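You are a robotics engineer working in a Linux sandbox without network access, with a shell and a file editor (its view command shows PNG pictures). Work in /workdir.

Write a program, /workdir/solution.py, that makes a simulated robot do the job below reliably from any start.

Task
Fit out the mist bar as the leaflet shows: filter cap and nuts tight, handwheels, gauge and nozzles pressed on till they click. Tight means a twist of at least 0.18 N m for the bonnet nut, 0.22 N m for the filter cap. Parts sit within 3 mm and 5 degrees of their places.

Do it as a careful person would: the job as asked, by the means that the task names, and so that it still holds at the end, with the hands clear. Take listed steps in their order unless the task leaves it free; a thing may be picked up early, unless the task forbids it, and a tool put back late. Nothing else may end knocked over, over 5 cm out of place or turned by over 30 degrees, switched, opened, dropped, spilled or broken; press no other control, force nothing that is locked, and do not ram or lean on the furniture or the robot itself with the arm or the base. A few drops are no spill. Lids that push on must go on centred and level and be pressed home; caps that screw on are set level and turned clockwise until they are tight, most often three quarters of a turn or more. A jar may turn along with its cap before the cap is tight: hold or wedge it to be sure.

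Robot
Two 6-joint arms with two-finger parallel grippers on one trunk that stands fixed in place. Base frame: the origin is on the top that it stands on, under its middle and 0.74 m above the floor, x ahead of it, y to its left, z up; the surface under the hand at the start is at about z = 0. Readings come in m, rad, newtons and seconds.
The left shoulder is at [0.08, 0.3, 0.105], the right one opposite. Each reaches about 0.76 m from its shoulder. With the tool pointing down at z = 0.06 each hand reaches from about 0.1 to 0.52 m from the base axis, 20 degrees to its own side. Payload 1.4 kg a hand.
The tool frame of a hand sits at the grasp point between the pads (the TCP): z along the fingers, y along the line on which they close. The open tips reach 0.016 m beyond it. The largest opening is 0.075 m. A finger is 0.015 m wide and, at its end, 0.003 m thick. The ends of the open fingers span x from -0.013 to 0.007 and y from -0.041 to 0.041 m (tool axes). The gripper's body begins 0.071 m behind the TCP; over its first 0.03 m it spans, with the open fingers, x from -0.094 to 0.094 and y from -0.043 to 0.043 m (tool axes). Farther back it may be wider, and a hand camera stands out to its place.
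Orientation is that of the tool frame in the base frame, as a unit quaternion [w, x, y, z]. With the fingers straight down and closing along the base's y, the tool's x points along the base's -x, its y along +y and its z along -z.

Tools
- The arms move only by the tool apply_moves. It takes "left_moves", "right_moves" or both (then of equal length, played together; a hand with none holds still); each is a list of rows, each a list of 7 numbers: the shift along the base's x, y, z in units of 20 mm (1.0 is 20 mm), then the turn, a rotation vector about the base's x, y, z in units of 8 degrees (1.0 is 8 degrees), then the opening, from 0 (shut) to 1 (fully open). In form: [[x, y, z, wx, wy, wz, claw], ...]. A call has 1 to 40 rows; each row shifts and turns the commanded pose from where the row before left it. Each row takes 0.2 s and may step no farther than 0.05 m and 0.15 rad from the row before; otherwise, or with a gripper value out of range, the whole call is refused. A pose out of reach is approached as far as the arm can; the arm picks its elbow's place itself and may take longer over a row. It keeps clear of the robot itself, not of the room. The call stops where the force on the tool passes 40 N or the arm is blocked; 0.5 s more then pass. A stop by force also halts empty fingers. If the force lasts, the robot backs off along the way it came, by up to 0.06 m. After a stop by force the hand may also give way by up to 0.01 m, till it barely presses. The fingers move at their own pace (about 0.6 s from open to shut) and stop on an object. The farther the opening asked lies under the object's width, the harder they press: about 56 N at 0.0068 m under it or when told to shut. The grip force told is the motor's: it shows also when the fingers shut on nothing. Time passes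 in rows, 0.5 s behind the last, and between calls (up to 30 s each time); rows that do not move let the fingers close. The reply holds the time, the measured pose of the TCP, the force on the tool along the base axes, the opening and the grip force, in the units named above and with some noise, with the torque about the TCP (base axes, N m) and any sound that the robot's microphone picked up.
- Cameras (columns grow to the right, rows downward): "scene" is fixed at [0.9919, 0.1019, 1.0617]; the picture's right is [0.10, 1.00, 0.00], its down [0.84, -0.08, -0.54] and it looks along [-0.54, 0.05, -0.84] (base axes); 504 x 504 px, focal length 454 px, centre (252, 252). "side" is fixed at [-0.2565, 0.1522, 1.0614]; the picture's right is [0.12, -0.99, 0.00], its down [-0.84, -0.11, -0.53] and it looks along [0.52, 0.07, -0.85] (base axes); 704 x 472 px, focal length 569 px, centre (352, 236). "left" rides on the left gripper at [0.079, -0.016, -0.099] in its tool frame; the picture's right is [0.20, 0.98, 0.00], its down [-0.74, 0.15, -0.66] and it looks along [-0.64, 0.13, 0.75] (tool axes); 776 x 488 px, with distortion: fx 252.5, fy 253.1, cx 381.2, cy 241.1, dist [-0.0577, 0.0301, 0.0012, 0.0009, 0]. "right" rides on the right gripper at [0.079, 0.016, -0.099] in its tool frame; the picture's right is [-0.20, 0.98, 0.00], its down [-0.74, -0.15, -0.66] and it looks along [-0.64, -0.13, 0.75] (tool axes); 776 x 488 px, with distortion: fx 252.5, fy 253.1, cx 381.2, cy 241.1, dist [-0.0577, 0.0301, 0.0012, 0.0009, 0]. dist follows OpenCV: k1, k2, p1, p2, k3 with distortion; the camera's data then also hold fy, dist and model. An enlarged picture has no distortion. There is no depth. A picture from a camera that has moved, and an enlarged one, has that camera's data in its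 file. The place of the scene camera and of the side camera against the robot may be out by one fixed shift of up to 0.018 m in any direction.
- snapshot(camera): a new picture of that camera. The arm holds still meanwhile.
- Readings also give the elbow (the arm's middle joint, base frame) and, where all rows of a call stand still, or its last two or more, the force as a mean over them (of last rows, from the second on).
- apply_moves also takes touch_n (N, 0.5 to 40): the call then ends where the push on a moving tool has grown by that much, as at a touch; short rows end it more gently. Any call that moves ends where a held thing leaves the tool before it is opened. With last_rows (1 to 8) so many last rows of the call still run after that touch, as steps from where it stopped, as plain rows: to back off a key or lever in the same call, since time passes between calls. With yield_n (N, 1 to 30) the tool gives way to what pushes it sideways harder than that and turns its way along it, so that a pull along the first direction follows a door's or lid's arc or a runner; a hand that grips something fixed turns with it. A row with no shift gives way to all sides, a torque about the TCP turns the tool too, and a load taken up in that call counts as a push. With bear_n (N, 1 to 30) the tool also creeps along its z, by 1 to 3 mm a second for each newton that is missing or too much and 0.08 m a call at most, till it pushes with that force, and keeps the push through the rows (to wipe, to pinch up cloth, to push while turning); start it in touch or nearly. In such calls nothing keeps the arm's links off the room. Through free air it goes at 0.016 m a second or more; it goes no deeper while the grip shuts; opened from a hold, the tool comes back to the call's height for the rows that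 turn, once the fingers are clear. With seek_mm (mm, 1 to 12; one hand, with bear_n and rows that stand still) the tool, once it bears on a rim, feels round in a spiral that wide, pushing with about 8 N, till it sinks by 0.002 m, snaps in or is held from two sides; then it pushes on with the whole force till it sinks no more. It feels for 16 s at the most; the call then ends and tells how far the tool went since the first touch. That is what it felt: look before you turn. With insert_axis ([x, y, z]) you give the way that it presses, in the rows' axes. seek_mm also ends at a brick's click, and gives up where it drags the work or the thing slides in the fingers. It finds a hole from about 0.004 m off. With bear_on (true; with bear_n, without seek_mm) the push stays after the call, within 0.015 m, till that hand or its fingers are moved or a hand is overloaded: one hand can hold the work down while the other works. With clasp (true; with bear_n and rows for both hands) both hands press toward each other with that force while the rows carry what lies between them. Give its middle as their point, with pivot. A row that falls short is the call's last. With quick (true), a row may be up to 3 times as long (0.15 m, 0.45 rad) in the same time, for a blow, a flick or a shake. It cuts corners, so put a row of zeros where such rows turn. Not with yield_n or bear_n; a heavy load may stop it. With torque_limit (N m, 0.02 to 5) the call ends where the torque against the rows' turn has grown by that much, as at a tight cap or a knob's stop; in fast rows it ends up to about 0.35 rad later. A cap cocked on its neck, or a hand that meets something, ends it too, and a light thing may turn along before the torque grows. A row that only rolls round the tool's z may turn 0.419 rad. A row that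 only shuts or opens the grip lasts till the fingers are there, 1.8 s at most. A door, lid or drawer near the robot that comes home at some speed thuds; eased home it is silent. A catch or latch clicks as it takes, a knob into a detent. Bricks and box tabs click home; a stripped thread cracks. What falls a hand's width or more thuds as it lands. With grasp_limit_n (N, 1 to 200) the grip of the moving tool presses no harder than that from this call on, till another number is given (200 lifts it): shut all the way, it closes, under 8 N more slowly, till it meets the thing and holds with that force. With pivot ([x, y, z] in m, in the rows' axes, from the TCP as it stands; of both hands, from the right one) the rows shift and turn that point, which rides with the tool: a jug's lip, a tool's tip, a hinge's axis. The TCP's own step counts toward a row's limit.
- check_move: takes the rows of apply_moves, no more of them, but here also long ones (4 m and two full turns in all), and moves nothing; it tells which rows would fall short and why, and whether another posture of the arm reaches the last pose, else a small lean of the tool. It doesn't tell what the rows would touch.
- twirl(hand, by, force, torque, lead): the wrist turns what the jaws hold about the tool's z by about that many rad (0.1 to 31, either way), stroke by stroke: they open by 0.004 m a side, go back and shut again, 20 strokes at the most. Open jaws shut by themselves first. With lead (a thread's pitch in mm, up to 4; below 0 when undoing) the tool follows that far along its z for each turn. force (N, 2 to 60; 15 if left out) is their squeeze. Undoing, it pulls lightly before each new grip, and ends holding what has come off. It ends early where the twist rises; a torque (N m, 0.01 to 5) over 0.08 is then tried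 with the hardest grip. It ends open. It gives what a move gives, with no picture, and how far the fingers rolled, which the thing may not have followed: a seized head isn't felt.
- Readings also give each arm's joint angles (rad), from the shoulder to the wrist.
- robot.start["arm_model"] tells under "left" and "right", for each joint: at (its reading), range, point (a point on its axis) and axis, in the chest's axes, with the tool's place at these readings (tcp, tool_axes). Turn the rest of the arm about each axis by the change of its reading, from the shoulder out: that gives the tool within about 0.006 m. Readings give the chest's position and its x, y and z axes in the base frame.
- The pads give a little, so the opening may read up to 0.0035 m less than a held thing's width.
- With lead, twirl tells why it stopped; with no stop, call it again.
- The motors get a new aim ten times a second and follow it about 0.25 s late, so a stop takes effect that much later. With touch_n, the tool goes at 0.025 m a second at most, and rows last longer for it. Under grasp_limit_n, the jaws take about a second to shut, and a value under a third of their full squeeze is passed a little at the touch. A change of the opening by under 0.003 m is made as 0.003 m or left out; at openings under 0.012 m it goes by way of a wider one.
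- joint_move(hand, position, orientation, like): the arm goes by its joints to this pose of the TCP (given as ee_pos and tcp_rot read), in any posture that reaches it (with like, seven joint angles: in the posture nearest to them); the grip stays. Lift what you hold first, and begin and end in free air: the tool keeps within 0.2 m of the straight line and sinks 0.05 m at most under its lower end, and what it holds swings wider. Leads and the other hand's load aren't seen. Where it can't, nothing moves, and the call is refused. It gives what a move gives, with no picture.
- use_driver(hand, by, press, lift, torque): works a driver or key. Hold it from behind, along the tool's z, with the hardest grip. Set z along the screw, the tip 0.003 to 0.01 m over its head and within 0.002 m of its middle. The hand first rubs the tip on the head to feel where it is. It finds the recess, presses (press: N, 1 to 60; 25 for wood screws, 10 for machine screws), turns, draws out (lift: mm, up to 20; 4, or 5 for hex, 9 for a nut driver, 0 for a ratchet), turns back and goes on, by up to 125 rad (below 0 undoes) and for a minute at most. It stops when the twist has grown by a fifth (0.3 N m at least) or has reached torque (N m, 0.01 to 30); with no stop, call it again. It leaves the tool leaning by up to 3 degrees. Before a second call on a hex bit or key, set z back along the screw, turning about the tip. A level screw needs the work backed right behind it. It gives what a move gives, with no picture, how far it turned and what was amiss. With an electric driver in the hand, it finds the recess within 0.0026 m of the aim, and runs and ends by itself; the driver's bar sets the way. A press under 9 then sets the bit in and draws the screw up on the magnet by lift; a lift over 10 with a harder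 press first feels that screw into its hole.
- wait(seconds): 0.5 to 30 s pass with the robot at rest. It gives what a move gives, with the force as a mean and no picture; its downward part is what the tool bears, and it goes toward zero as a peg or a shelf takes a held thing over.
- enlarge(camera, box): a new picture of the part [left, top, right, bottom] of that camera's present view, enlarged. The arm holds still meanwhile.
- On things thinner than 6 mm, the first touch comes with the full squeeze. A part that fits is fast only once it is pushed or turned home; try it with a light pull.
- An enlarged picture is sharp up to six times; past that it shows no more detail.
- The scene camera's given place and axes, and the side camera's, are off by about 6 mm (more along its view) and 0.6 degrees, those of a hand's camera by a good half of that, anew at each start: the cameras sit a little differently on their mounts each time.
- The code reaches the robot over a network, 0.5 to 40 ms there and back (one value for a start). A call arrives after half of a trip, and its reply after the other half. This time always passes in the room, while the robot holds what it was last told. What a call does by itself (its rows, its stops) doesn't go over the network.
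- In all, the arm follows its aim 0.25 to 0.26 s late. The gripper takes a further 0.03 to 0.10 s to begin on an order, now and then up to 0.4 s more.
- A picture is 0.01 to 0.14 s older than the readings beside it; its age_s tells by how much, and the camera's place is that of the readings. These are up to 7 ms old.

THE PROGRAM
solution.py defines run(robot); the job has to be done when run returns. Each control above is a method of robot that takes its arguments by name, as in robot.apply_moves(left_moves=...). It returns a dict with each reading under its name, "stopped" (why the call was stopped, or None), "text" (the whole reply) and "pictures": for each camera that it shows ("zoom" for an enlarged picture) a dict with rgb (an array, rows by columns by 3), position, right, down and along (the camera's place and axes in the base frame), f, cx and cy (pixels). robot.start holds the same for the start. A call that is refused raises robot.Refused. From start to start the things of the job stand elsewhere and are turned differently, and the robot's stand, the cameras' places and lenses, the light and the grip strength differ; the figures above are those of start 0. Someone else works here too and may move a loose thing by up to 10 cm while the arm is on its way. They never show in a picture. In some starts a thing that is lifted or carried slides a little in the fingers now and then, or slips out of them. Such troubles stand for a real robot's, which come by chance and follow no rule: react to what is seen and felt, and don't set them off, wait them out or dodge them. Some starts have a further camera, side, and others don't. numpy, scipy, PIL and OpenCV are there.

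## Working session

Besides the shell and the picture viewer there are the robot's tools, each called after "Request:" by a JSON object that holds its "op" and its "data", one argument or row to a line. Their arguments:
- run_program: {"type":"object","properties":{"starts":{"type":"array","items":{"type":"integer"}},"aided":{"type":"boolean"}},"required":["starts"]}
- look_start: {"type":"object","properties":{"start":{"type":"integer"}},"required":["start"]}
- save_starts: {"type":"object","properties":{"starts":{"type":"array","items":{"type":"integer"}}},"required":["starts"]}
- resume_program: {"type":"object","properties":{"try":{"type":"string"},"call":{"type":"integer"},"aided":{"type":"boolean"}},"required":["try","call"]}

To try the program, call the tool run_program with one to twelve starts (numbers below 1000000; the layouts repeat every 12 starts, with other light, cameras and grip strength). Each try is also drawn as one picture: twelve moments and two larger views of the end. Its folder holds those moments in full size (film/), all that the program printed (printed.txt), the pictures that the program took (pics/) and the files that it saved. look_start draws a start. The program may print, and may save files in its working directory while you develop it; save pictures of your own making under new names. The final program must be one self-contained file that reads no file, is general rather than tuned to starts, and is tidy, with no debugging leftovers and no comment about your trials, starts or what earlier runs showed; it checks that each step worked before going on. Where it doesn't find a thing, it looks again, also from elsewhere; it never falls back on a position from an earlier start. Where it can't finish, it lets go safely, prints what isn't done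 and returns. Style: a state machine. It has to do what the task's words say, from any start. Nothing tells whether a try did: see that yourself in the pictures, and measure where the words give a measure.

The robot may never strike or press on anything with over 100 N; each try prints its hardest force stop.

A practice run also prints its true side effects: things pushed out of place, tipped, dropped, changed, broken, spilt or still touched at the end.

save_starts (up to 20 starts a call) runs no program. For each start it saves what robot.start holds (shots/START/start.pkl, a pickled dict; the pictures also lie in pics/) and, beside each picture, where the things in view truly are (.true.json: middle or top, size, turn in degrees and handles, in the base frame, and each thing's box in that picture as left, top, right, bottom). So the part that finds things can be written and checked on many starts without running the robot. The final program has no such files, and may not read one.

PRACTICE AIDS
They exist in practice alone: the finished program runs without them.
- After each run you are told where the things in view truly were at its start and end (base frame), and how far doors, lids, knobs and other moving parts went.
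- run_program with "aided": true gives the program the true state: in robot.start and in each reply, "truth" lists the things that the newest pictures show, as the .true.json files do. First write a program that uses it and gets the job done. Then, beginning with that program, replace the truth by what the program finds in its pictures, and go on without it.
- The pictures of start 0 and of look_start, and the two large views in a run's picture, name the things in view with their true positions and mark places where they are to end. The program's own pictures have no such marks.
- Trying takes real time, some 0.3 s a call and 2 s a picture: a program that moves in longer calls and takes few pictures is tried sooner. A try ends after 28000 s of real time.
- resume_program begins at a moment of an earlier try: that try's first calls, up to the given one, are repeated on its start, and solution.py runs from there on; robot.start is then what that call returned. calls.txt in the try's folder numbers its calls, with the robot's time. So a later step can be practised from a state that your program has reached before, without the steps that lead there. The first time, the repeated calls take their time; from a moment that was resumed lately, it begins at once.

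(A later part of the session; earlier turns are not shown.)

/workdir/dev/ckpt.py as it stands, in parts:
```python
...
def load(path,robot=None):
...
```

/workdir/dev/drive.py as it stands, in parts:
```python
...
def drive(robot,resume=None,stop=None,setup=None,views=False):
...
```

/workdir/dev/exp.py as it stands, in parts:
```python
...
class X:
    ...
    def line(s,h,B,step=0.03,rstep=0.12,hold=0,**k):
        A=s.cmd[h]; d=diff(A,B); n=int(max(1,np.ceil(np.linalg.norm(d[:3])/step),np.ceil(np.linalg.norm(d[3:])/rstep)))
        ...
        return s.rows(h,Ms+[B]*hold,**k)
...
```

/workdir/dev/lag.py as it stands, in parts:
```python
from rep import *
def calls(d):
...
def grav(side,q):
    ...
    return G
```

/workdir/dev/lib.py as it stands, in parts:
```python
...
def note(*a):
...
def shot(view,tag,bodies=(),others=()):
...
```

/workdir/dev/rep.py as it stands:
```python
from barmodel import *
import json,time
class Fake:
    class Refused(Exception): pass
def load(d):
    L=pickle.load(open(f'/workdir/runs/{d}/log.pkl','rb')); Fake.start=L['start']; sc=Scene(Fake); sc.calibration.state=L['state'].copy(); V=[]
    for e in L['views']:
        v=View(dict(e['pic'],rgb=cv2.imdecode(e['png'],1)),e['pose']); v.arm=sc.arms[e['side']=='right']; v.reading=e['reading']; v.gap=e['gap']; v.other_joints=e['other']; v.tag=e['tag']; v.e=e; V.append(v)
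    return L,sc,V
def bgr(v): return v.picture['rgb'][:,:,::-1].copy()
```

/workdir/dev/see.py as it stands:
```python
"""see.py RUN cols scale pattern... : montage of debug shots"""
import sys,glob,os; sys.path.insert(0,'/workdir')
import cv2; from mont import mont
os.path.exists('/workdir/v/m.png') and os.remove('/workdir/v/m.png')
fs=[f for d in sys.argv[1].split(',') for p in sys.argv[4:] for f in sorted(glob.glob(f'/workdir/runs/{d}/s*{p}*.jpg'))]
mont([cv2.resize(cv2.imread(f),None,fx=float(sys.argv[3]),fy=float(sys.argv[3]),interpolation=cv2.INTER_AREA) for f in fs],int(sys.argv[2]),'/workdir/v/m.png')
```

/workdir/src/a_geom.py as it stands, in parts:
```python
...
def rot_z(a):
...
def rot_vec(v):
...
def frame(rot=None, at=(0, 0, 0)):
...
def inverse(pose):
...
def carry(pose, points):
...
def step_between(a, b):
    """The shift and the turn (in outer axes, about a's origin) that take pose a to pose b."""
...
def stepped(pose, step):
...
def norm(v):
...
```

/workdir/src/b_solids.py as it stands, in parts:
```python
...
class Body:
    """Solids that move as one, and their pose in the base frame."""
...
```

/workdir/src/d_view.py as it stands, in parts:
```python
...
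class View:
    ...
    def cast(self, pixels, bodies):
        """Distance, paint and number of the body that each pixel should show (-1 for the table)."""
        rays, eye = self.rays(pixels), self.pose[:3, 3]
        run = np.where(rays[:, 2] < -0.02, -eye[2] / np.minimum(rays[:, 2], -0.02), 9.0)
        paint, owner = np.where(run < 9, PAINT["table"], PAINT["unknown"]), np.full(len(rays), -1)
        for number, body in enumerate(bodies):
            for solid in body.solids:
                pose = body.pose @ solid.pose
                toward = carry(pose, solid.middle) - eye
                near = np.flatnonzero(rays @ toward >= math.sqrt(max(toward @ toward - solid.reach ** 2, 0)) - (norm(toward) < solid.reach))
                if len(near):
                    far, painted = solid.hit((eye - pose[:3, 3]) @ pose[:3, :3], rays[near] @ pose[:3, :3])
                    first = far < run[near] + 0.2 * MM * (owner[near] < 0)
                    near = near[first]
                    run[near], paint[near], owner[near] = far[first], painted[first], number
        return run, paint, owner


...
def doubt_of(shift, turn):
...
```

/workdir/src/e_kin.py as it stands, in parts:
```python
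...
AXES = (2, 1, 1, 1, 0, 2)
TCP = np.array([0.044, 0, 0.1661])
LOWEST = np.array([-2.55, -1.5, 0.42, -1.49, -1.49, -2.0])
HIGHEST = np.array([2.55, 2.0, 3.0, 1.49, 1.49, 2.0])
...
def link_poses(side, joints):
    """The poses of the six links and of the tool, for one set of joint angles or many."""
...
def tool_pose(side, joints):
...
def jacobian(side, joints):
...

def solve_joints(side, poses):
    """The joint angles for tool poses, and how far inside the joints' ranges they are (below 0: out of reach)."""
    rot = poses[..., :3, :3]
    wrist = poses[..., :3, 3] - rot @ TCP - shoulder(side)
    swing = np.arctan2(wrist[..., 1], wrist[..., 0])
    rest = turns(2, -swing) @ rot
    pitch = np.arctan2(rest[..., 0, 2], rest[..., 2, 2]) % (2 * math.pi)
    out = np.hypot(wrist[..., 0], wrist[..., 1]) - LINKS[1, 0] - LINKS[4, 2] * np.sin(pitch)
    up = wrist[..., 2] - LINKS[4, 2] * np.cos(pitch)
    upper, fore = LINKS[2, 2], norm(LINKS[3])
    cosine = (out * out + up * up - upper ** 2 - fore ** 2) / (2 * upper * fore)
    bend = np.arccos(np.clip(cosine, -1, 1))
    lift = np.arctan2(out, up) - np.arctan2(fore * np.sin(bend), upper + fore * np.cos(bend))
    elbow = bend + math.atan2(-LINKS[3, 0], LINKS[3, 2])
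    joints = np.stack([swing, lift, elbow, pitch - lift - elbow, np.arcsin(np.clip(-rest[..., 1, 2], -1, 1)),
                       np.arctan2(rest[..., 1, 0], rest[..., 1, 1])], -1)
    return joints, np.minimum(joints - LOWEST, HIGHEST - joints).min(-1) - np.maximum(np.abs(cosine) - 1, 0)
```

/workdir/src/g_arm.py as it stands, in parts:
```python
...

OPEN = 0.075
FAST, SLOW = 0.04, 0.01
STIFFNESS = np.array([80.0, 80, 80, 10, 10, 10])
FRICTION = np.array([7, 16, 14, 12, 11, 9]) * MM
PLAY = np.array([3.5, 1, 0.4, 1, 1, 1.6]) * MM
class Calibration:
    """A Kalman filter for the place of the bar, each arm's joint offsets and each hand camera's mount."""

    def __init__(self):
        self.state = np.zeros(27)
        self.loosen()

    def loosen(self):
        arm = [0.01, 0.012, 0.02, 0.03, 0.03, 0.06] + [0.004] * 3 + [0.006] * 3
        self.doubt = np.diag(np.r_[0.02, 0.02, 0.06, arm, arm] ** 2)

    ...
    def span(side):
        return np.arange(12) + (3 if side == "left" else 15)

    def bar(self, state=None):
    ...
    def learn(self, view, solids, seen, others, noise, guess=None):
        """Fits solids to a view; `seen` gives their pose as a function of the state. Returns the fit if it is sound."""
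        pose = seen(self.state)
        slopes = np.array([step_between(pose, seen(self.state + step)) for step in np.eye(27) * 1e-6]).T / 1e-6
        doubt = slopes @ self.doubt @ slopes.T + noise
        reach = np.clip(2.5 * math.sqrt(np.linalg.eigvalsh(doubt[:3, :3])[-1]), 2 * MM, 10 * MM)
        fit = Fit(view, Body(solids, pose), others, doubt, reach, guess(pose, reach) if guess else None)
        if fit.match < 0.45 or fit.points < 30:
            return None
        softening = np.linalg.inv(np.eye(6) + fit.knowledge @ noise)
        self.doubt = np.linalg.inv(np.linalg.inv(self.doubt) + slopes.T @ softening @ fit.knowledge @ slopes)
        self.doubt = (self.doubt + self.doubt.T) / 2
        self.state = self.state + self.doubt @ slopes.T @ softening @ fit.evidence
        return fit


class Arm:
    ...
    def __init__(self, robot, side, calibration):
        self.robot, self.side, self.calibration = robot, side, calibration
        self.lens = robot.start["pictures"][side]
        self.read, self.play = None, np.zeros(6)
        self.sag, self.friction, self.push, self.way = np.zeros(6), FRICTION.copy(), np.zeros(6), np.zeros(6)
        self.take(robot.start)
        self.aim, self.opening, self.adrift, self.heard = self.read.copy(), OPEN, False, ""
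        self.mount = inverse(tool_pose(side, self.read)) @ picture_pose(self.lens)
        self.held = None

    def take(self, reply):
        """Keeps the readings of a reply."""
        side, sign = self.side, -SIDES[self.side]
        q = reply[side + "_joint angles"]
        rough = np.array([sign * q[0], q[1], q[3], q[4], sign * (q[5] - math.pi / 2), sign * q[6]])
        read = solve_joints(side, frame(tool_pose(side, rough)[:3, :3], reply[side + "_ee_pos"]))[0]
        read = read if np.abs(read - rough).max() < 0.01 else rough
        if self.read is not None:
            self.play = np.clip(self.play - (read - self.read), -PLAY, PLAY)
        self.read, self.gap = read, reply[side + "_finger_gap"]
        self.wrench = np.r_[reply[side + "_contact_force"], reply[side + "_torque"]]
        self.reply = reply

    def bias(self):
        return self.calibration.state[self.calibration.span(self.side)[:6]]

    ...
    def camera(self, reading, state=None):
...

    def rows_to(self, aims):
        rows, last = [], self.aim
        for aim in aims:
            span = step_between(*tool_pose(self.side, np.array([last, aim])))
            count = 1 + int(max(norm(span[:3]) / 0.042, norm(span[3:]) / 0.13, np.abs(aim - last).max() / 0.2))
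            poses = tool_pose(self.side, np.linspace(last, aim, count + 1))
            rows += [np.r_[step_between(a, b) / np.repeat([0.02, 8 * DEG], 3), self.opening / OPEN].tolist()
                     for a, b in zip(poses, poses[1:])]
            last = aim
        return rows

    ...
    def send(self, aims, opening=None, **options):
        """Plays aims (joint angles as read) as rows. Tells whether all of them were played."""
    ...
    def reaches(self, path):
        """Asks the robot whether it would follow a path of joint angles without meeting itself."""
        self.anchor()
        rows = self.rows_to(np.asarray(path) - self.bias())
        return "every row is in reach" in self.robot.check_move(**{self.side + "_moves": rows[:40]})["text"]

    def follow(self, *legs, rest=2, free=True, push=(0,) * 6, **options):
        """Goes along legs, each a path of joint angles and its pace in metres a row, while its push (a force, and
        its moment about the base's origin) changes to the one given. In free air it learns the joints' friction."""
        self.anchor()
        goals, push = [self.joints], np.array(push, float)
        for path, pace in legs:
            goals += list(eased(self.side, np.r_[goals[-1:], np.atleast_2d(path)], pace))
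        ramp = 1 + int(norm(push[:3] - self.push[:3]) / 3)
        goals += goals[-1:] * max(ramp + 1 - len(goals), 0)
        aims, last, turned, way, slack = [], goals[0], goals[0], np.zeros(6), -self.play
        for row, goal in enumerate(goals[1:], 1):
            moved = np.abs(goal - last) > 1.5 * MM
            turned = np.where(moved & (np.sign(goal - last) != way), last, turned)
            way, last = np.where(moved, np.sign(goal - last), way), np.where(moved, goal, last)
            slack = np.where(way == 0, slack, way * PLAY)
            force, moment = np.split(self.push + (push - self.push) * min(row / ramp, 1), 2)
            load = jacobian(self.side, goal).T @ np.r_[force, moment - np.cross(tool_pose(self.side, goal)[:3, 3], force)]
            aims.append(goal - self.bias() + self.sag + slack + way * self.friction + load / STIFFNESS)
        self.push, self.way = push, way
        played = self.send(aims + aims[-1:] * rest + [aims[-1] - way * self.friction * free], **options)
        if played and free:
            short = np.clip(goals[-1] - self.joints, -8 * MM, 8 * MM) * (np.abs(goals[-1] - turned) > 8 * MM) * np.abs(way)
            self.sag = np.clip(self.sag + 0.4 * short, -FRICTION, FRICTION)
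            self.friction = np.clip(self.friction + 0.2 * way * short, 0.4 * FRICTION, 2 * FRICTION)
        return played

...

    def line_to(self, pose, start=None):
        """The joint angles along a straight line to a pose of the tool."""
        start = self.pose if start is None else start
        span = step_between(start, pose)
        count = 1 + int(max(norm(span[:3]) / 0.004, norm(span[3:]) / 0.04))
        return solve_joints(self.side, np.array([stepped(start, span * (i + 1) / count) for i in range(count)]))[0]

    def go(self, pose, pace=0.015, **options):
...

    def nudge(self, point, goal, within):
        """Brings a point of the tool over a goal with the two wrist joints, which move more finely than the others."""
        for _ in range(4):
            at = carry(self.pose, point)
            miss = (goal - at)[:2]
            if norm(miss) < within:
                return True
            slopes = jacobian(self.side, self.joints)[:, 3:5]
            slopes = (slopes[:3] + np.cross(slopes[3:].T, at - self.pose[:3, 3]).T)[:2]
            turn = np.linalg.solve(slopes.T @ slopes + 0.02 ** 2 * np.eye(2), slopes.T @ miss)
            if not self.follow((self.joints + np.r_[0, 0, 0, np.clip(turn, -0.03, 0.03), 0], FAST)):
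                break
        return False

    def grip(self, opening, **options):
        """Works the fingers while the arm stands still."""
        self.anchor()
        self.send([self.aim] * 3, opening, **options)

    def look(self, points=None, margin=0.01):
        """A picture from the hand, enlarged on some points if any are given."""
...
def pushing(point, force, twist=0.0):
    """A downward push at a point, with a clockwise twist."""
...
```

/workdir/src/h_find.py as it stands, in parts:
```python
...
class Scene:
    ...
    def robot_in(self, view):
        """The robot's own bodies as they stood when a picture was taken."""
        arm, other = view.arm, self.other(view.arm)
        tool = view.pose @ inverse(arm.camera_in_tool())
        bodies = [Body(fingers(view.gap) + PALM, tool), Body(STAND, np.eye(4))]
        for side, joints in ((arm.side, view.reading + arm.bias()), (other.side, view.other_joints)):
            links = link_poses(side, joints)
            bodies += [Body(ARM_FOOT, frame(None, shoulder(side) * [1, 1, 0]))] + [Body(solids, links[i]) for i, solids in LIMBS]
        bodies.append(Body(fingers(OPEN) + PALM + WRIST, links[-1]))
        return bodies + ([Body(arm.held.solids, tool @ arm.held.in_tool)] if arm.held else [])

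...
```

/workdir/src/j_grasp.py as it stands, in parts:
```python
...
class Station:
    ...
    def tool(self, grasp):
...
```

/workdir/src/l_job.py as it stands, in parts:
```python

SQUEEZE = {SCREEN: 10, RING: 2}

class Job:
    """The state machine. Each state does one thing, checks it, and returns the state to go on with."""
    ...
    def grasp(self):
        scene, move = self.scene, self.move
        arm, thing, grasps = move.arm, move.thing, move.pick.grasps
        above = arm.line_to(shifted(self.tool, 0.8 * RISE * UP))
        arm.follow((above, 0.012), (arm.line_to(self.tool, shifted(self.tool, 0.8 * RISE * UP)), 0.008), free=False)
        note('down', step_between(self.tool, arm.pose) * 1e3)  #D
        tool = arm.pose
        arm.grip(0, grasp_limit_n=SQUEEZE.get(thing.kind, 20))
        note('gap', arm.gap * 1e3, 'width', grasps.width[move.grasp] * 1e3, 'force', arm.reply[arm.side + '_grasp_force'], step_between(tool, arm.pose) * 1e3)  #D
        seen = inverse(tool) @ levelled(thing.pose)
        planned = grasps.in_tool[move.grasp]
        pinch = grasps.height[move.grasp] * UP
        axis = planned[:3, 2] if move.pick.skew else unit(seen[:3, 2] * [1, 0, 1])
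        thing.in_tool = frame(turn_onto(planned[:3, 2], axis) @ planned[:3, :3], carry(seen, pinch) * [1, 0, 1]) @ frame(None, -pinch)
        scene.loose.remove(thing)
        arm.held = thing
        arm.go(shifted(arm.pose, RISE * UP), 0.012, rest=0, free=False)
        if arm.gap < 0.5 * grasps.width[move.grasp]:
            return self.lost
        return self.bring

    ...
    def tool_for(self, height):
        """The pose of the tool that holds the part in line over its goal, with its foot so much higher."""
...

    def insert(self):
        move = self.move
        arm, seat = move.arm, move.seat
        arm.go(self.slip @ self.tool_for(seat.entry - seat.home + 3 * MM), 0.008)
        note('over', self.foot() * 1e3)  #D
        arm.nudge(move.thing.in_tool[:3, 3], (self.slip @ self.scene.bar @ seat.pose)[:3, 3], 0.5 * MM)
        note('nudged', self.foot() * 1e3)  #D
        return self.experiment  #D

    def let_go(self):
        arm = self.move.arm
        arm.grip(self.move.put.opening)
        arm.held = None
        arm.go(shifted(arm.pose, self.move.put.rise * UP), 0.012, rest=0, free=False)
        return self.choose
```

```bash
cd /workdir/dev && cat > t29.py <<'EOF'
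from lag import *
D=pickle.load(open('../runs/016_start3/id.pkl','rb'))
im=np.full((2*330,6*240,3),255,np.uint8)
for r,(name,rec) in enumerate(D.items()):
    S=[e for e in rec if e[0]=='stair']; A=np.array([e[2] for e in S]); Q=np.array([e[3] for e in S])
    for j in range(6):
        o=np.array([j*240+10,r*330+165]); 
        for v in range(-40,41,10): cv2.line(im,(int(o[0]),int(o[1]-v*4)),(int(o[0]+220),int(o[1]-v*4)),(0,0,0) if v==0 else (225,225,225))
        cv2.polylines(im,[(o+np.c_[np.arange(len(A))*3.5,-(A-Q)[:,j]*4000]).astype(np.int32)],False,(0,0,255))
    print(name,np.round(grav('left',Q[0]),1))
    for e in rec[len(S):]:
        if e[0]=='ramp': print(); k=0
        k+=1
        if k in(1,2,3,5): print(np.round((e[2]-e[3])*1e3).astype(int),end=' ')
    print()
cv2.imwrite('../v/m.png',im)
EOF
python3 t29.py | sed 's/  */ /g'
```

```text
mid [ 0. 6.8 5.8 0.5 0. -0. ]

[ -8 -20 19 -22 -17 -12] [ -7 -18 16 -17 -14 -9] [ -7 -18 16 -17 -14 -9] [ -7 -15 13 -14 -14 -9] 
[ 10 14 -21 19 14 15] [ 10 13 -19 11 13 12] [ 10 12 -17 11 13 11] [ 10 12 -17 10 13 11] 
[-10 -21 18 -26 -22 -18] [-10 -17 9 -10 -12 -9] [-10 -16 8 -8 -12 -9] [-10 -17 8 -9 -12 -9] 
[ 7 18 -30 27 18 17] [ 6 18 -30 19 9 10] [ 5 18 -30 20 9 10] [ 5 18 -29 20 9 10] 
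[-11 -19 14 -16 -15 -14] [-11 -21 17 -16 -15 -15] [-11 -20 17 -16 -15 -15] [-11 -20 16 -16 -15 -14] 
[ 7 19 -23 13 13 13] [ 7 15 -17 7 13 13] [ 7 14 -16 7 13 13] [ 7 14 -15 6 13 12] 
far [ 0. 10.7 6.2 1.2 0. -0. ]

[ -4 -30 19 -23 -10 -13] [ -4 -29 14 -17 -9 -13] [ -4 -29 14 -17 -9 -12] [ -4 -28 13 -16 -8 -11] 
[ 7 19 -21 21 13 12] [ 7 18 -16 18 12 8] [ 6 17 -15 17 12 8] [ 6 20 -20 21 11 7] 
[ -5 -25 20 -26 -24 -17] [ -4 -21 12 -17 -12 -8] [ -4 -21 12 -17 -12 -8] [ -4 -22 14 -19 -12 -7] 
[ 7 20 -32 24 18 16] [ 8 23 -29 27 14 11] [ 8 22 -26 25 14 11] [ 7 21 -25 24 14 11] 
[ -5 -26 12 -22 -10 -8] [ -4 -26 10 -18 -10 -8] [ -4 -26 10 -18 -9 -8] [ -4 -25 9 -18 -9 -8] 
[ 9 19 -22 18 15 9] [ 7 20 -22 18 12 10] [ 7 20 -22 18 12 10] [ 7 19 -21 18 12 10] 
```

View /workdir/v/m.png

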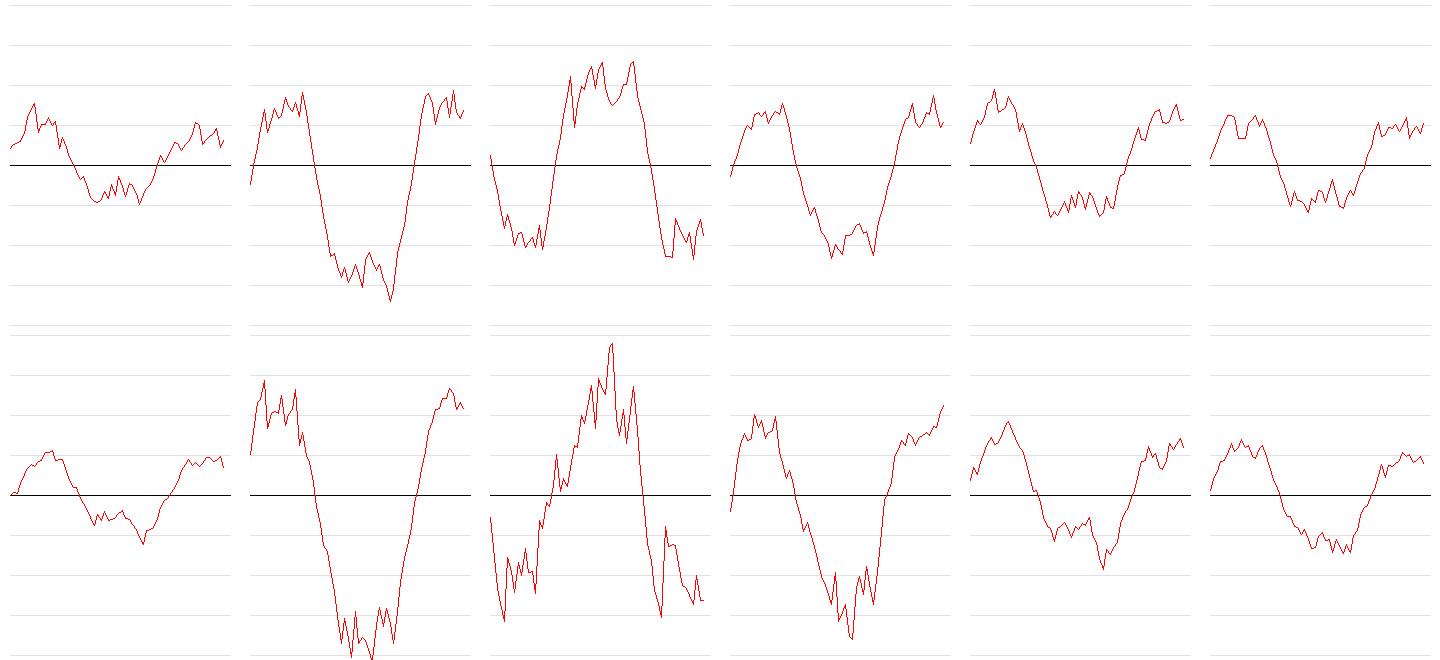

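```bash
cd /workdir/dev
cat > t30.py <<'EOF'
from lag import *
out={}
for d in sorted(os.path.basename(p) for p in glob.glob('/workdir/runs/01[345]_*')):
    L,sc,V=load(d); obs=[]
    for v in V:
        if v.tag!='full': continue
        v.pose=v.arm.camera(v.reading); f=Fit(v,Body(BAR,sc.bar),sc.robot_in(v)+[Body(HOSE,sc.bar)],doubt_of(.005,.02),.006)
        if f.match>.6 and f.points>100: obs.append((v.arm.side,v.reading,inverse(v.pose)@f.pose,f.knowledge,v.pose))
    out[d]=(obs,L['state'],{a.side:a.mount for a in sc.arms})
pickle.dump(out,open('cal.pkl','wb'))
EOF
python3 t30.py; cat > t31.py <<'EOF'
from lag import *
from scipy.optimize import least_squares
D=pickle.load(open('cal.pkl','rb'))
def solve(obs,state,mount,flex,base,tilt=0):
    sig=np.r_[.02,.02,.06,np.tile([.01,.012,.02,.03,.03,.06]+[.001]*3+[.003]*3,2),np.array([.001,.001,.005,.005])*flex+1e-9,np.full(4,base+1e-9),np.full(2,tilt+1e-9)]
    x0=np.r_[state,np.zeros(10)]; mean=x0.copy(); mean[3:9]=mean[15:21]=0
    G=[grav(o[0],o[1]) for o in obs]
    def steps(x):
        out=[]
        for (side,q,rel,K,cam),g in zip(obs,G):
            i=3 if side=='left' else 15
            c=tool_pose(side,q+x[i:i+6]+np.r_[0,x[27:31],0]*g)@stepped(mount[side],x[i+6:i+12]); c[:2,3]+=x[31+2*(side=='right'):][:2]
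            out.append(step_between(frame(rot_vec([*x[35:],0])@rot_z(x[2]),(x[0],x[1],0)),c@rel))
        return np.array(out)
    W=[np.linalg.cholesky(np.linalg.inv(np.linalg.inv(o[3]+1e-3*np.eye(6))+POSTURE_NOISE)).T for o in obs]
    r=least_squares(lambda y:np.r_[np.concatenate([w@s for w,s in zip(W,steps(x0+y*sig))]),(x0+y*sig-mean)/sig],np.zeros(37)); x=x0+r.x*sig
    return x,2*r.cost,steps(x)
for d,(obs,state,mount) in D.items():
    txt=f'{d[4:]:8s}{len(obs)} '
    for flex,base in ((0,0),(1,0),(1,.003)):
        x,c,s=solve(obs,state,mount,flex,base); txt+=f' | {c:4.0f} z{np.std(s[:,2])*1e3:.1f} bar{np.round(x[:2]*1e3)}'+(f' {np.round(x[27:31]*1e3,2)}' if flex and not base else '')
    print(txt)
EOF
python3 t31.py
```

```text
start0  15  |  185 z1.1 bar[468. 185.] |  157 z1.0 bar[467. 184.] [0.72 0.43 2.37 0.37] |  150 z1.0 bar[467. 184.]
start5  15  |  138 z1.2 bar[ 384. -177.] |  110 z1.0 bar[ 383. -177.] [0.99 0.51 5.44 5.9 ] |  109 z1.0 bar[ 384. -175.]
start1  15  |  165 z1.1 bar[305. 357.] |  148 z0.8 bar[305. 357.] [ 0.63  1.05 -3.38 -1.75] |  141 z0.9 bar[305. 359.]
start11 15  |  232 z1.2 bar[ 305. -176.] |  185 z1.1 bar[ 304. -175.] [ 1.35 -0.02  4.52  7.47] |  176 z1.1 bar[ 306. -172.]
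start2  13  |  124 z1.1 bar[460. 257.] |   86 z0.6 bar[458. 256.] [1.32 0.92 1.8  3.23] |   69 z0.5 bar[459. 256.]
start4  14  |  155 z1.0 bar[ 352. -197.] |  137 z0.6 bar[ 352. -196.] [ 0.81 -0.03 -3.55 -1.2 ] |  130 z0.6 bar[ 355. -192.]
start7  16  |  148 z1.1 bar[464. 261.] |   91 z0.6 bar[463. 260.] [ 1.11  1.22 -2.83 -1.12] |   82 z0.6 bar[465. 258.]
start8  14  |  135 z1.0 bar[ 350. -293.] |  107 z0.9 bar[ 350. -292.] [0.78 0.52 3.2  8.49] |  107 z0.9 bar[ 351. -290.]
start3  16  |  107 z0.9 bar[ 341. -294.] |   94 z0.8 bar[ 340. -293.] [0.58 0.36 0.99 6.63] |   90 z0.9 bar[ 342. -291.]
start9  17  |  215 z1.2 bar[461. 189.] |  180 z1.0 bar[460. 188.] [0.82 0.01 3.49 5.76] |  174 z1.0 bar[462. 184.]
```

```bash
cd /workdir && python3 - <<'EOF'
p='/workdir/src/e_kin.py'; s=open(p).read()
s=s.replace('''def solve_joints''','''def gravity(side, joints):
    """The torque that the arm's own weight puts on each joint."""
    poses, torques, weight, moment = link_poses(side, joints), np.zeros(6), 0.0, np.zeros(3)
    for i in range(5, 0, -1):
        weight, moment = weight + 9.81 * MASSES[i][0], moment + 9.81 * MASSES[i][0] * carry(poses[i], MASSES[i][1])
        torques[i] = np.cross(UP, moment - weight * poses[i][:3, 3]) @ poses[i][:3, AXES[i]]
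    return torques


def solve_joints''')
s=s.replace('''LOWEST =''','''MASSES = (None, (1.47, (0, 0, 0.13)), (0.98, (-0.05, 0, 0.12)), (0.47, (0, 0, 0.05)), (0.4, (0, 0, 0)), (0.8, (0.009, 0, 0.066)))
LOWEST =''')
open(p,'w').write(s)

p='/workdir/src/g_arm.py'; s=open(p).read()
s=s.replace("FRICTION = np.array([7, 16, 14, 12, 11, 9]) * MM","FRICTION, FRICTION_PER_LOAD = np.array([8, 5, 9, 10, 12, 11]) * MM, np.array([2, 2, 1.5, 7, 7, 7]) * MM\nFLEX = np.array([1.1, 1.0, 3.0, 5.0]) * MM")
s=s.replace("each arm's joint offsets and each hand camera's mount","and for each arm's joint offsets, camera mount and give under load")
s=s.replace("np.zeros(27)","np.r_[np.zeros(3), np.zeros(12), FLEX, np.zeros(12), FLEX]").replace("[0.004] * 3 + [0.006] * 3","[0.004] * 3 + [0.006] * 3 + [0.0004, 0.0005, 0.003, 0.003]")
s=s.replace("np.arange(12) + (3 if side == \"left\" else 15)","np.arange(16) + (3 if side == \"left\" else 19)").replace("np.eye(27)","np.eye(len(self.state))")
s=s.replace("self.sag, self.friction, self.push, self.way = np.zeros(6), FRICTION.copy(), np.zeros(6), np.zeros(6)","self.sag, self.stickiness, self.push, self.lead = np.zeros(6), np.ones(6), np.zeros(6), np.zeros(6)")
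s=s.replace('''        read = solve_joints(side, frame(tool_pose(side, rough)[:3, :3], reply[side + "_ee_pos"]))[0]
        read = read if np.abs(read - rough).max() < 0.01 else rough
''','''        slopes = jacobian(side, rough)[:3]
        read = rough + slopes.T @ np.linalg.solve(slopes @ slopes.T + 0.12 ** 2 * np.eye(3), reply[side + "_ee_pos"] - tool_pose(side, rough)[:3, 3])
''')
a=s.index('    def bias(self)'); b=s.index('    def rows_to')
s=s[:a]+'''    def bias(self, torques, state=None):
        """How far the joints are beyond their readings when they bear these torques."""
        own = (self.calibration.state if state is None else state)[self.calibration.span(self.side)]
        return own[:6] + np.r_[0, own[12:], 0] * torques

    def true(self, reading, state=None):
        return reading + self.bias(gravity(self.side, reading), state)

    def load(self, joints, push):
        """The joint torques that make a push: a force, and its moment about the base's origin."""
        return jacobian(self.side, joints).T @ np.r_[push[:3], push[3:] - np.cross(tool_pose(self.side, joints)[:3, 3], push[:3])]

    @property
    def joints(self):
        return self.read + self.play + self.bias(gravity(self.side, self.read) - self.load(self.read, self.push))

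    @property
    def pose(self):
        return tool_pose(self.side, self.joints)

    def camera_in_tool(self, state=None):
        state = self.calibration.state if state is None else state
        return stepped(self.mount, state[self.calibration.span(self.side)[6:12]])

    def camera(self, reading, state=None):
        return tool_pose(self.side, self.true(reading, state)) @ self.camera_in_tool(state)

'''+s[b:]
s=s.replace("self.rows_to(np.asarray(path) - self.bias())","self.rows_to([joints - self.bias(gravity(self.side, joints)) for joints in path])")
a=s.index('            force, moment = np.split'); b=s.index('    def line_to')
s=s[:a]+'''            load = self.load(goal, self.push + (push - self.push) * min(row / ramp, 1))
            borne = gravity(self.side, goal) - load
            friction = FRICTION + FRICTION_PER_LOAD * np.abs(borne)
            self.lead = way * friction * self.stickiness
            aims.append(goal - self.bias(borne) + self.sag + slack + self.lead + load / STIFFNESS)
        self.push = push
        played = self.send(aims + aims[-1:] * rest + [aims[-1] - self.lead], **options)
        short = (goals[-1] - self.joints) * (np.abs(goals[-1] - turned) > 12 * MM) * np.abs(way)
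        note('   short', short * 1e3, 'way', way.astype(int), 'free' if free else '') if VERBOSE else 0  #D
        if played and free:
            short = np.clip(short, -8 * MM, 8 * MM)
            self.sag = np.clip(self.sag + 0.15 * short, -0.01, 0.01)
            self.stickiness = np.clip(self.stickiness + 0.15 * way * short / friction, 0.5, 1.8)
        return played

    def exerted(self):
        """The force and the torque (about the TCP) that the joints' springs put on the tool."""
        return np.linalg.lstsq(jacobian(self.side, self.joints).T, STIFFNESS * (self.aim - self.read - self.sag), rcond=1e-3)[0]

    def dip(self, point, depth):
        """Lowers a point of the tool by the shoulder joint alone; the others stick and keep it on its way."""
        return self.follow((self.joints + np.eye(6)[1] * depth / -self.slopes(point)[2, 1], 0.004), free=False)

    def slopes(self, point):
        """How a point of the tool moves with each joint."""
        slopes = jacobian(self.side, self.joints)
        return slopes[:3] + np.cross(slopes[3:].T, self.pose[:3, :3] @ point).T

'''+s[b:]
a=s.index('    def nudge'); b=s.index('    def grip')
s=s[:a]+'''    def nudge(self, point, goal, within):
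        """Turns the wrist, which moves more finely than the arm, till a dip would take a point of the tool to a goal."""
        for _ in range(5):
            slopes, miss = self.slopes(point), goal - carry(self.pose, point)
            turn = np.linalg.solve(slopes[:, [1, 3, 4]].T @ slopes[:, [1, 3, 4]] + 0.01 ** 2 * np.eye(3), slopes[:, [1, 3, 4]].T @ miss)[1:]
            if norm((miss - slopes[:, 1] * miss[2] / slopes[2, 1])[:2]) < within:
                return True
            if not self.follow((self.joints + np.r_[0, 0, 0, np.clip(turn, -0.03, 0.03), 0], FAST)):
                break
        return False

'''+s[b:]
s=s.replace('OPEN = 0.075','VERBOSE = False  #D\nOPEN = 0.075')
open(p,'w').write(s)

p='/workdir/src/h_find.py'; s=open(p).read()
s=s.replace("view.reading + arm.bias()","arm.true(view.reading)")
open(p,'w').write(s)
p='/workdir/src/d_view.py'; s=open(p).read()
s=s.replace("run[near] + 0.2 * MM * (owner[near] < 0)","run[near] + 8 * MM * (owner[near] < 0)")
open(p,'w').write(s)

p='/workdir/src/l_job.py'; s=open(p).read()
a=s.index('    def insert(self)'); b=s.index('    def let_go')
s=s[:a]+'''    def insert(self):
        move = self.move
        arm, seat, foot = move.arm, move.seat, move.thing.in_tool[:3, 3]
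        mouth = carry(self.slip @ self.scene.bar @ seat.pose, (seat.entry - seat.home) * UP)
        note('hover', self.foot() * 1e3)  #D
        if norm(self.foot()[:2]) > 4 * MM or norm(self.foot()[3:]) > 2 * DEG or carry(arm.pose, foot)[2] > mouth[2] + 0.013:
            arm.go(self.slip @ self.tool_for(seat.entry - seat.home + 6 * MM), 0.008)
            note('over', self.foot() * 1e3)  #D
        arm.nudge(foot, mouth - MM * UP, 0.5 * MM)
        note('nudged', self.foot() * 1e3)  #D
        arm.dip(foot, carry(arm.pose, foot)[2] - mouth[2] + 6 * MM)
        note('dipped', self.foot() * 1e3, 'depth', (mouth[2] - carry(arm.pose, foot)[2]) * 1e3)  #D
        return self.experiment  #D

'''+s[b:]
s=s.replace("SQUEEZE = {SCREEN: 10, RING: 2}","SQUEEZE = {SCREEN: 25, RING: 2}").replace("SQUEEZE.get(thing.kind, 20)","SQUEEZE.get(thing.kind, 40)")
s=s.replace("0.008), free=False)\n        note('down'","0.008))\n        note('down'")
open(p,'w').write(s)
EOF
cat > solution.py <<'EOF'
import sys; sys.path.insert(0,'/workdir/dev')
from drive import *
lib.VERBOSE=True
def experiment(self):
    move=self.move; arm,seat=move.arm,move.seat; force=0
    shot(self.scene.look(arm,(self.scene.bar@seat.pose)[:3,3]+[0,0,.04],.04),'dip')
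    for i in range(14):
        z=self.foot()[2]; at=(self.slip@self.scene.bar@seat.pose)[:3,3]
        arm.go(self.slip@self.tool_for(z-.006),.004,free=False,push=pushing(at,force)); note('F',force,self.foot()*1e3,arm.wrench[:3],arm.heard)
        if z-self.foot()[2]<.0025: force+=3
        if force>12 or z<-.012: break
    arm.follow(free=False); note('rest',self.foot()*1e3)
    shot(self.scene.look(arm,(self.scene.bar@seat.pose)[:3,3]+[0,0,.04],.04),'in')
    self.let_go(); shot(self.scene.look(arm,(self.scene.bar@seat.pose)[:3,3]+[0,0,.04],.04),'out')
    return None
Job.experiment=experiment
def run(robot): drive(robot,views=True)
EOF
python3 -c "
import solution,lag
from lib import *
q=np.array([.3,.5,1,.8,.4,1]); print(gravity('left',q),lag.grav('left',q))"
```

```text
[ 0.     10.41    6.2209  1.17   -0.0979 -0.0344] [ 0.     10.4106  6.2215  1.1705 -0.0981 -0.0344]
```

Request:
{"op": "run_program", "data": {
  "starts": [3,9]
}}

```text
start 3: the program ran to its end; ended at 191 s after 79 calls; force stops 0; side effects: none; picture: runs/017_start3/film.png
truly, at the start (base frame, m): valve cartridge middle [0.494, -0.529, 0.029], turned 173.0 degrees; valve cartridge middle [0.34, -0.651, 0.029], turned 0.0 degrees; valve cartridge middle [0.314, -0.561, 0.029], turned -149.0 degrees; valve cartridge middle [0.25, -0.559, 0.029], turned -121.0 degrees; filter screen middle [0.571, -0.01, 0.031], turned 50.0 degrees; sealing ring middle [0.433, -0.03, 0.031], turned -88.0 degrees; bonnet nut middle [0.348, -0.049, 0.008], turned -43.0 degrees; red handwheel middle [0.11, -0.456, 0.008], turned 112.0 degrees; blue mist nozzle middle [0.278, -0.413, 0.014], turned -180.0 degrees; bonnet nut middle [0.122, -0.169, 0.008], turned -6.0 degrees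; red handwheel middle [0.148, -0.039, 0.008], turned -177.0 degrees; orange mist nozzle middle [0.467, -0.401, 0.009], turned 25.0 degrees; bonnet nut middle [0.274, -0.634, 0.008], turned 93.0 degrees; red handwheel middle [0.242, -0.271, 0.008], turned 74.0 degrees; orange mist nozzle middle [0.133, -0.583, 0.009], turned -20.0 degrees; bonnet nut middle [0.566, -0.681, 0.008], turned -5.0 degrees
truly, at the end (base frame, m): valve cartridge middle [0.494, -0.529, 0.029], turned 173.0 degrees; valve cartridge middle [0.34, -0.651, 0.029], turned 0.0 degrees; valve cartridge middle [0.314, -0.561, 0.029], turned -149.0 degrees; valve cartridge middle [0.25, -0.559, 0.029], turned -121.0 degrees; filter screen middle [0.334, -0.152, 0.105], turned -16.0 degrees; sealing ring middle [0.433, -0.03, 0.031], turned -88.0 degrees; bonnet nut middle [0.348, -0.049, 0.008], turned -43.0 degrees; red handwheel middle [0.11, -0.456, 0.008], turned 112.0 degrees; blue mist nozzle middle [0.278, -0.413, 0.014], turned -180.0 degrees; bonnet nut middle [0.122, -0.169, 0.008], turned -6.0 degrees; red handwheel middle [0.148, -0.039, 0.008], turned -177.0 degrees; orange mist nozzle middle [0.467, -0.401, 0.009], turned 25.0 degrees; bonnet nut middle [0.274, -0.634, 0.008], turned 93.0 degrees; red handwheel middle [0.242, -0.271, 0.008], turned 74.0 degrees; orange mist nozzle middle [0.133, -0.583, 0.009], turned -20.0 degrees; bonnet nut middle [0.566, -0.681, 0.008], turned -5.0 degrees

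start 9: the program ran to its end; ended at 244 s after 95 calls; force stops 0; side effects: none; picture: runs/017_start9/film.png
truly, at the start (base frame, m): valve cartridge middle [0.384, -0.153, 0.029], turned -43.0 degrees; valve cartridge middle [0.394, 0.234, 0.029], turned 125.0 degrees; valve cartridge middle [0.082, 0.158, 0.029], turned -159.0 degrees; valve cartridge middle [0.365, -0.301, 0.029], turned 148.0 degrees; filter screen middle [0.558, 0.094, 0.031], turned 51.0 degrees; sealing ring middle [0.798, 0.234, 0.031], turned -120.0 degrees; bonnet nut middle [0.518, 0.035, 0.008], turned -80.0 degrees; red handwheel middle [0.476, 0.441, 0.008], turned -150.0 degrees; blue mist nozzle middle [0.408, -0.029, 0.009], turned -63.0 degrees; bonnet nut middle [0.417, 0.299, 0.008], turned 157.0 degrees; red handwheel middle [0.348, 0.345, 0.008], turned 79.0 degrees; orange mist nozzle middle [0.148, 0.053, 0.009], turned 142.0 degrees; bonnet nut middle [0.212, 0.102, 0.008], turned -9.0 degrees; red handwheel middle [0.324, 0.17, 0.008], turned -31.0 degrees; orange mist nozzle middle [0.231, 0.018, 0.04], turned 116.0 degrees; bonnet nut middle [0.314, 0.277, 0.008], turned 45.0 degrees
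truly, at the end (base frame, m): valve cartridge middle [0.384, -0.153, 0.029], turned -43.0 degrees; valve cartridge middle [0.394, 0.234, 0.029], turned 125.0 degrees; valve cartridge middle [0.082, 0.158, 0.029], turned -159.0 degrees; valve cartridge middle [0.365, -0.301, 0.029], turned 148.0 degrees; filter screen middle [0.554, 0.104, 0.031], turned -24.0 degrees; sealing ring middle [0.798, 0.234, 0.031], turned -120.0 degrees; bonnet nut middle [0.518, 0.035, 0.008], turned -80.0 degrees; red handwheel middle [0.476, 0.441, 0.008], turned -150.0 degrees; blue mist nozzle middle [0.408, -0.029, 0.009], turned -63.0 degrees; bonnet nut middle [0.417, 0.299, 0.008], turned 157.0 degrees; red handwheel middle [0.348, 0.345, 0.008], turned 79.0 degrees; orange mist nozzle middle [0.148, 0.053, 0.009], turned 142.0 degrees; bonnet nut middle [0.212, 0.102, 0.008], turned -9.0 degrees; red handwheel middle [0.324, 0.17, 0.008], turned -31.0 degrees; orange mist nozzle middle [0.231, 0.018, 0.04], turned 116.0 degrees; bonnet nut middle [0.314, 0.277, 0.008], turned 45.0 degrees
```

```bash
cd /workdir && for s in 3 9; do sed -n '/MOVE/,$p' runs/017_start$s/log.txt | grep -v '> ' | cut -c1-130; done; python3 dev/see.py 017_start3,017_start9 4 .45 held dip in out
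```

```text
55 t141 MOVE filter screen [560.1 -18.1 30.7] left tilt 37.5 h 62 skew 0 cost 2.74 seat
57 t147    short [-0.2 -5.4 9.5 -6.9 -0.8 -4.2] way [1 -1 1 1 1 1] free
58 t152    short [0.4 15.7 -20.8 22.6 1. 3.4] way [1 1 -1 -1 -1 1] free
59 t152 seen True [0.1 -1. -5.1] blur 1.17 arm off [1.2 -1. 4. -10. -13.9 2.8]
60 t157    short [-0. -9.1 1.5 -1.3 -0. -0. ] way [0 -1 1 -1 1 0] free
60 t157 down [-0.5 -0.1 -4.8 2.8 8.7 -1.6]
61 t158 gap 30.1 width 30.6 force 23.3 [0.3 0.5 0.1 -0.1 -0.2 1. ]
62 t161    short [-0. -16.3 18.8 -6.1 0. -0. ] way [0 1 -1 1 0 0] 
63 t165    short [1.7 11. -25.1 8.5 -0.7 1.8] way [-1 1 1 1 1 1] free
64 t165 bar 0.89 198 slip [1.5 0.8 -1.2]
65 t165 held 1 0.65 126 [0.3 -0.4 0.4 3.6 11.8 -2.7]
65 t165 hover [-0.4 -5. 52.1 16.1 3.1]
66 t167    short [0. -9.4 2.1 -4.5 0. -0. ] way [1 -1 1 -1 1 1] free
66 t167 over [-0.4 -1. 46.4 9.6 5.5]
67 t169    short [-0. -0. -0. 0. -0. 0.] way [0 0 0 -1 -1 0] free
67 t169 nudged [0.4 0.2 46.7 6.9 1.5]
68 t171    short [0. 7.3 0. 0. 0. 0. ] way [0 1 0 0 0 0] 
68 t171 dipped [1.6 1.2 45.4 6.7 1.3] depth -0.418
70 t174    short [0. 12.4 -5.6 11.2 0. -0. ] way [0 -1 1 -1 1 -1] 
70 t174 F 0 [1.9 1.3 44.9 -13.3 -13.4] [-4.4 5.8 -3.6] 
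71 t176    short [0. 0. 0. 0. 0. -0.] way [0 1 -1 1 1 -1] 
71 t176 F 3 [3. 1.8 45.9 -15.3 -13.6] [-3.4 2.4 1.9] 
72 t178    short [0. 0. -0. 0. -0. -0.] way [0 1 1 1 0 -1] 
72 t178 F 6 [4.1 2.3 45.5 -18.9 -15. ] [4.3 -5.3 11.1] 
73 t180    short [0. 0. -0. 19.5 -0. -0. ] way [0 1 1 1 0 -1] 
73 t180 F 9 [4.5 2.4 45.6 -21.6 -16.2] [-1.9 2.2 7.7] 
74 t182    short [0. 0. 0. 12.7 -0. -0. ] way [0 1 -1 1 0 -1] 
74 t182 F 12 [4.6 2.4 46.7 -21.3 -15.6] [-0.1 0.2 13. ] 
75 t184    short [0. -0. 0. -0. -0. 0.] way [0 0 0 0 0 0] 
75 t184 rest [5.1 2.6 49.3 -24. -16.4]
78 t191    short [0. 92.3 -174.2 85.8 -0.  0. ] way [0 -1 -1 1 0 0] 
79 t191 real 138 robot 111 cpu 28
58 t156 MOVE filter screen [550. 99.9 30.6] left tilt 30 h 62 skew 0 cost 2.44 seat
60 t166    short [0.7 1. -0.7 -4.8 0.5 4.5] way [-1 -1 1 1 -1 1] free
61 t172    short [-2.1 -2.4 -4.8 -0.4 -3. 2.6] way [1 1 -1 1 -1 1] free
62 t172 seen True [1.3 -2.7 -2.6] blur 1.18 arm off [-0.8 0.8 -2.6 -0.8 9.2 3.1]
63 t176    short [0. 16.8 -7.4 17.4 -0. 0. ] way [-1 -1 1 -1 0 -1] free
63 t176 down [1.9 -3.2 7.4 -9.8 -24.3 -2.8]
64 t179 gap 0 width 30.6 force 15.6 [-2.3 -0.7 2.6 -6. 6.8 -3.7]
65 t182    short [0. 6.6 -2.1 5.8 -0. 0. ] way [0 1 -1 1 0 0] 
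65 t182 LOST 0
68 t188    short [4.3 5.3 -4.9 1.6 0.5 0.3] way [1 -1 1 1 -1 -1] free
69 t194    short [-3.1 3.6 -3.6 2.6 -0.7 -1.6] way [1 1 -1 -1 1 -1] free
70 t194 no move for filter screen
70 t194 no move for sealing ring
70 t194 MOVE filter cap [624.6 463.9 15.7] left tilt 37.5 h 17.5 skew 0 cost 1.09 seat
71 t202    short [1.9 9.1 -24.9 12.4 -4.1 3.7] way [-1 -1 1 -1 -1 1] free
72 t202 seen True [0.4 1.8 -1.6] blur 1.3 arm off [-1.4 -2.3 -2.5 -5.8 1.1 -1.3]
73 t205    short [-0. 3.9 -2.2 -5.1 -0. -0. ] way [1 1 1 -1 -1 1] free
73 t205 down [-1.6 0.7 0.9 -1.6 3.3 0.7]
74 t207 gap 52.4 width 54.4 force 35 [0.1 0. -0.1 0.2 -0.5 -0. ]
75 t209    short [0. 0. -28. 11.5 -0. 0. ] way [0 -1 -1 1 0 0] 
76 t214    short [6. -8.1 3.5 -12.5 -2.2 7.2] way [-1 1 -1 1 -1 -1] free
77 t214 bar 0.81 142 slip [0.3 1.1 -1.5]
78 t214 held 1 0.61 42 [2. -0.3 -2. -2.9 -9.9 2.2]
78 t214 hover [7.7 2. 37.2 4.7 11. ]
79 t217    short [0.9 -4.5 2.2 -9.5 -1.5 3.1] way [1 -1 1 -1 1 1] free
79 t217 over [1.7 -1. 17.5 -7.6 7. ]
80 t219    short [0. 0. -0. -0. -0. -0.] way [0 0 0 -1 -1 0] free
81 t220    short [0. -0. 0. -0. -0. 0.] way [0 0 0 -1 -1 0] free
82 t221    short [0. 0. -0. 0. -0. 0.] way [0 0 0 -1 -1 0] free
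82 t221 nudged [-0. 0.6 17.8 -0.4 0.8]
83 t223    short [0. 13.3 -0. 0. -0. 0. ] way [0 1 0 0 0 0] 
83 t223 dipped [1. -0.8 10.8 -10.1 14.2] depth 2.7
85 t227    short [0. 14.6 -21.6 19. -0. -0. ] way [0 -1 1 -1 0 1] 
85 t227 F 0 [0.9 -0.7 5.9 0.3 6.1] [-4.4 2.2 -2.2] 
86 t229    short [0. 0. 0. -0. -0. -30.3] way [0 1 1 -1 -1 -1] 
86 t229 F 0 [0.7 -1. 5.9 1.5 7.2] [0.6 0. 2.7] 
87 t231    short [0. 0. -0. 0. 0. -28.4] way [0 1 1 -1 -1 -1] 
87 t231 F 3 [0.1 -1.6 5. 5.4 8.8] [-6.9 2.6 -0.3] 
88 t233    short [0. 13.7 -0. 0. 0. -26.3] way [0 1 0 0 1 -1] 
88 t233 F 6 [-0. -1.2 5.5 6.7 5.9] [6.4 -1.9 9.8] 
89 t235    short [0. 13.1 -0. 0. 0. -21.4] way [0 1 -1 1 1 -1] 
89 t235 F 9 [0.4 -0.4 5.3 6.7 3.1] [-1. 0.1 9.6] 
90 t237    short [0. 13. -0. 0. 0. -17.4] way [1 1 0 0 1 -1] 
90 t237 F 12 [0.4 -0.1 5.2 6.9 0.2] [-2.4 0.7 12.4] 
91 t239    short [0. 0. -0. -0. 0. -0.] way [0 0 0 0 0 0] 
91 t239 rest [0.2 -1. 6.1 9.5 2.7]
94 t244    short [0. 10.5 -15.8 9.9 0. -0. ] way [0 1 -1 1 0 0] 
95 t244 real 175 robot 147 cpu 28
```

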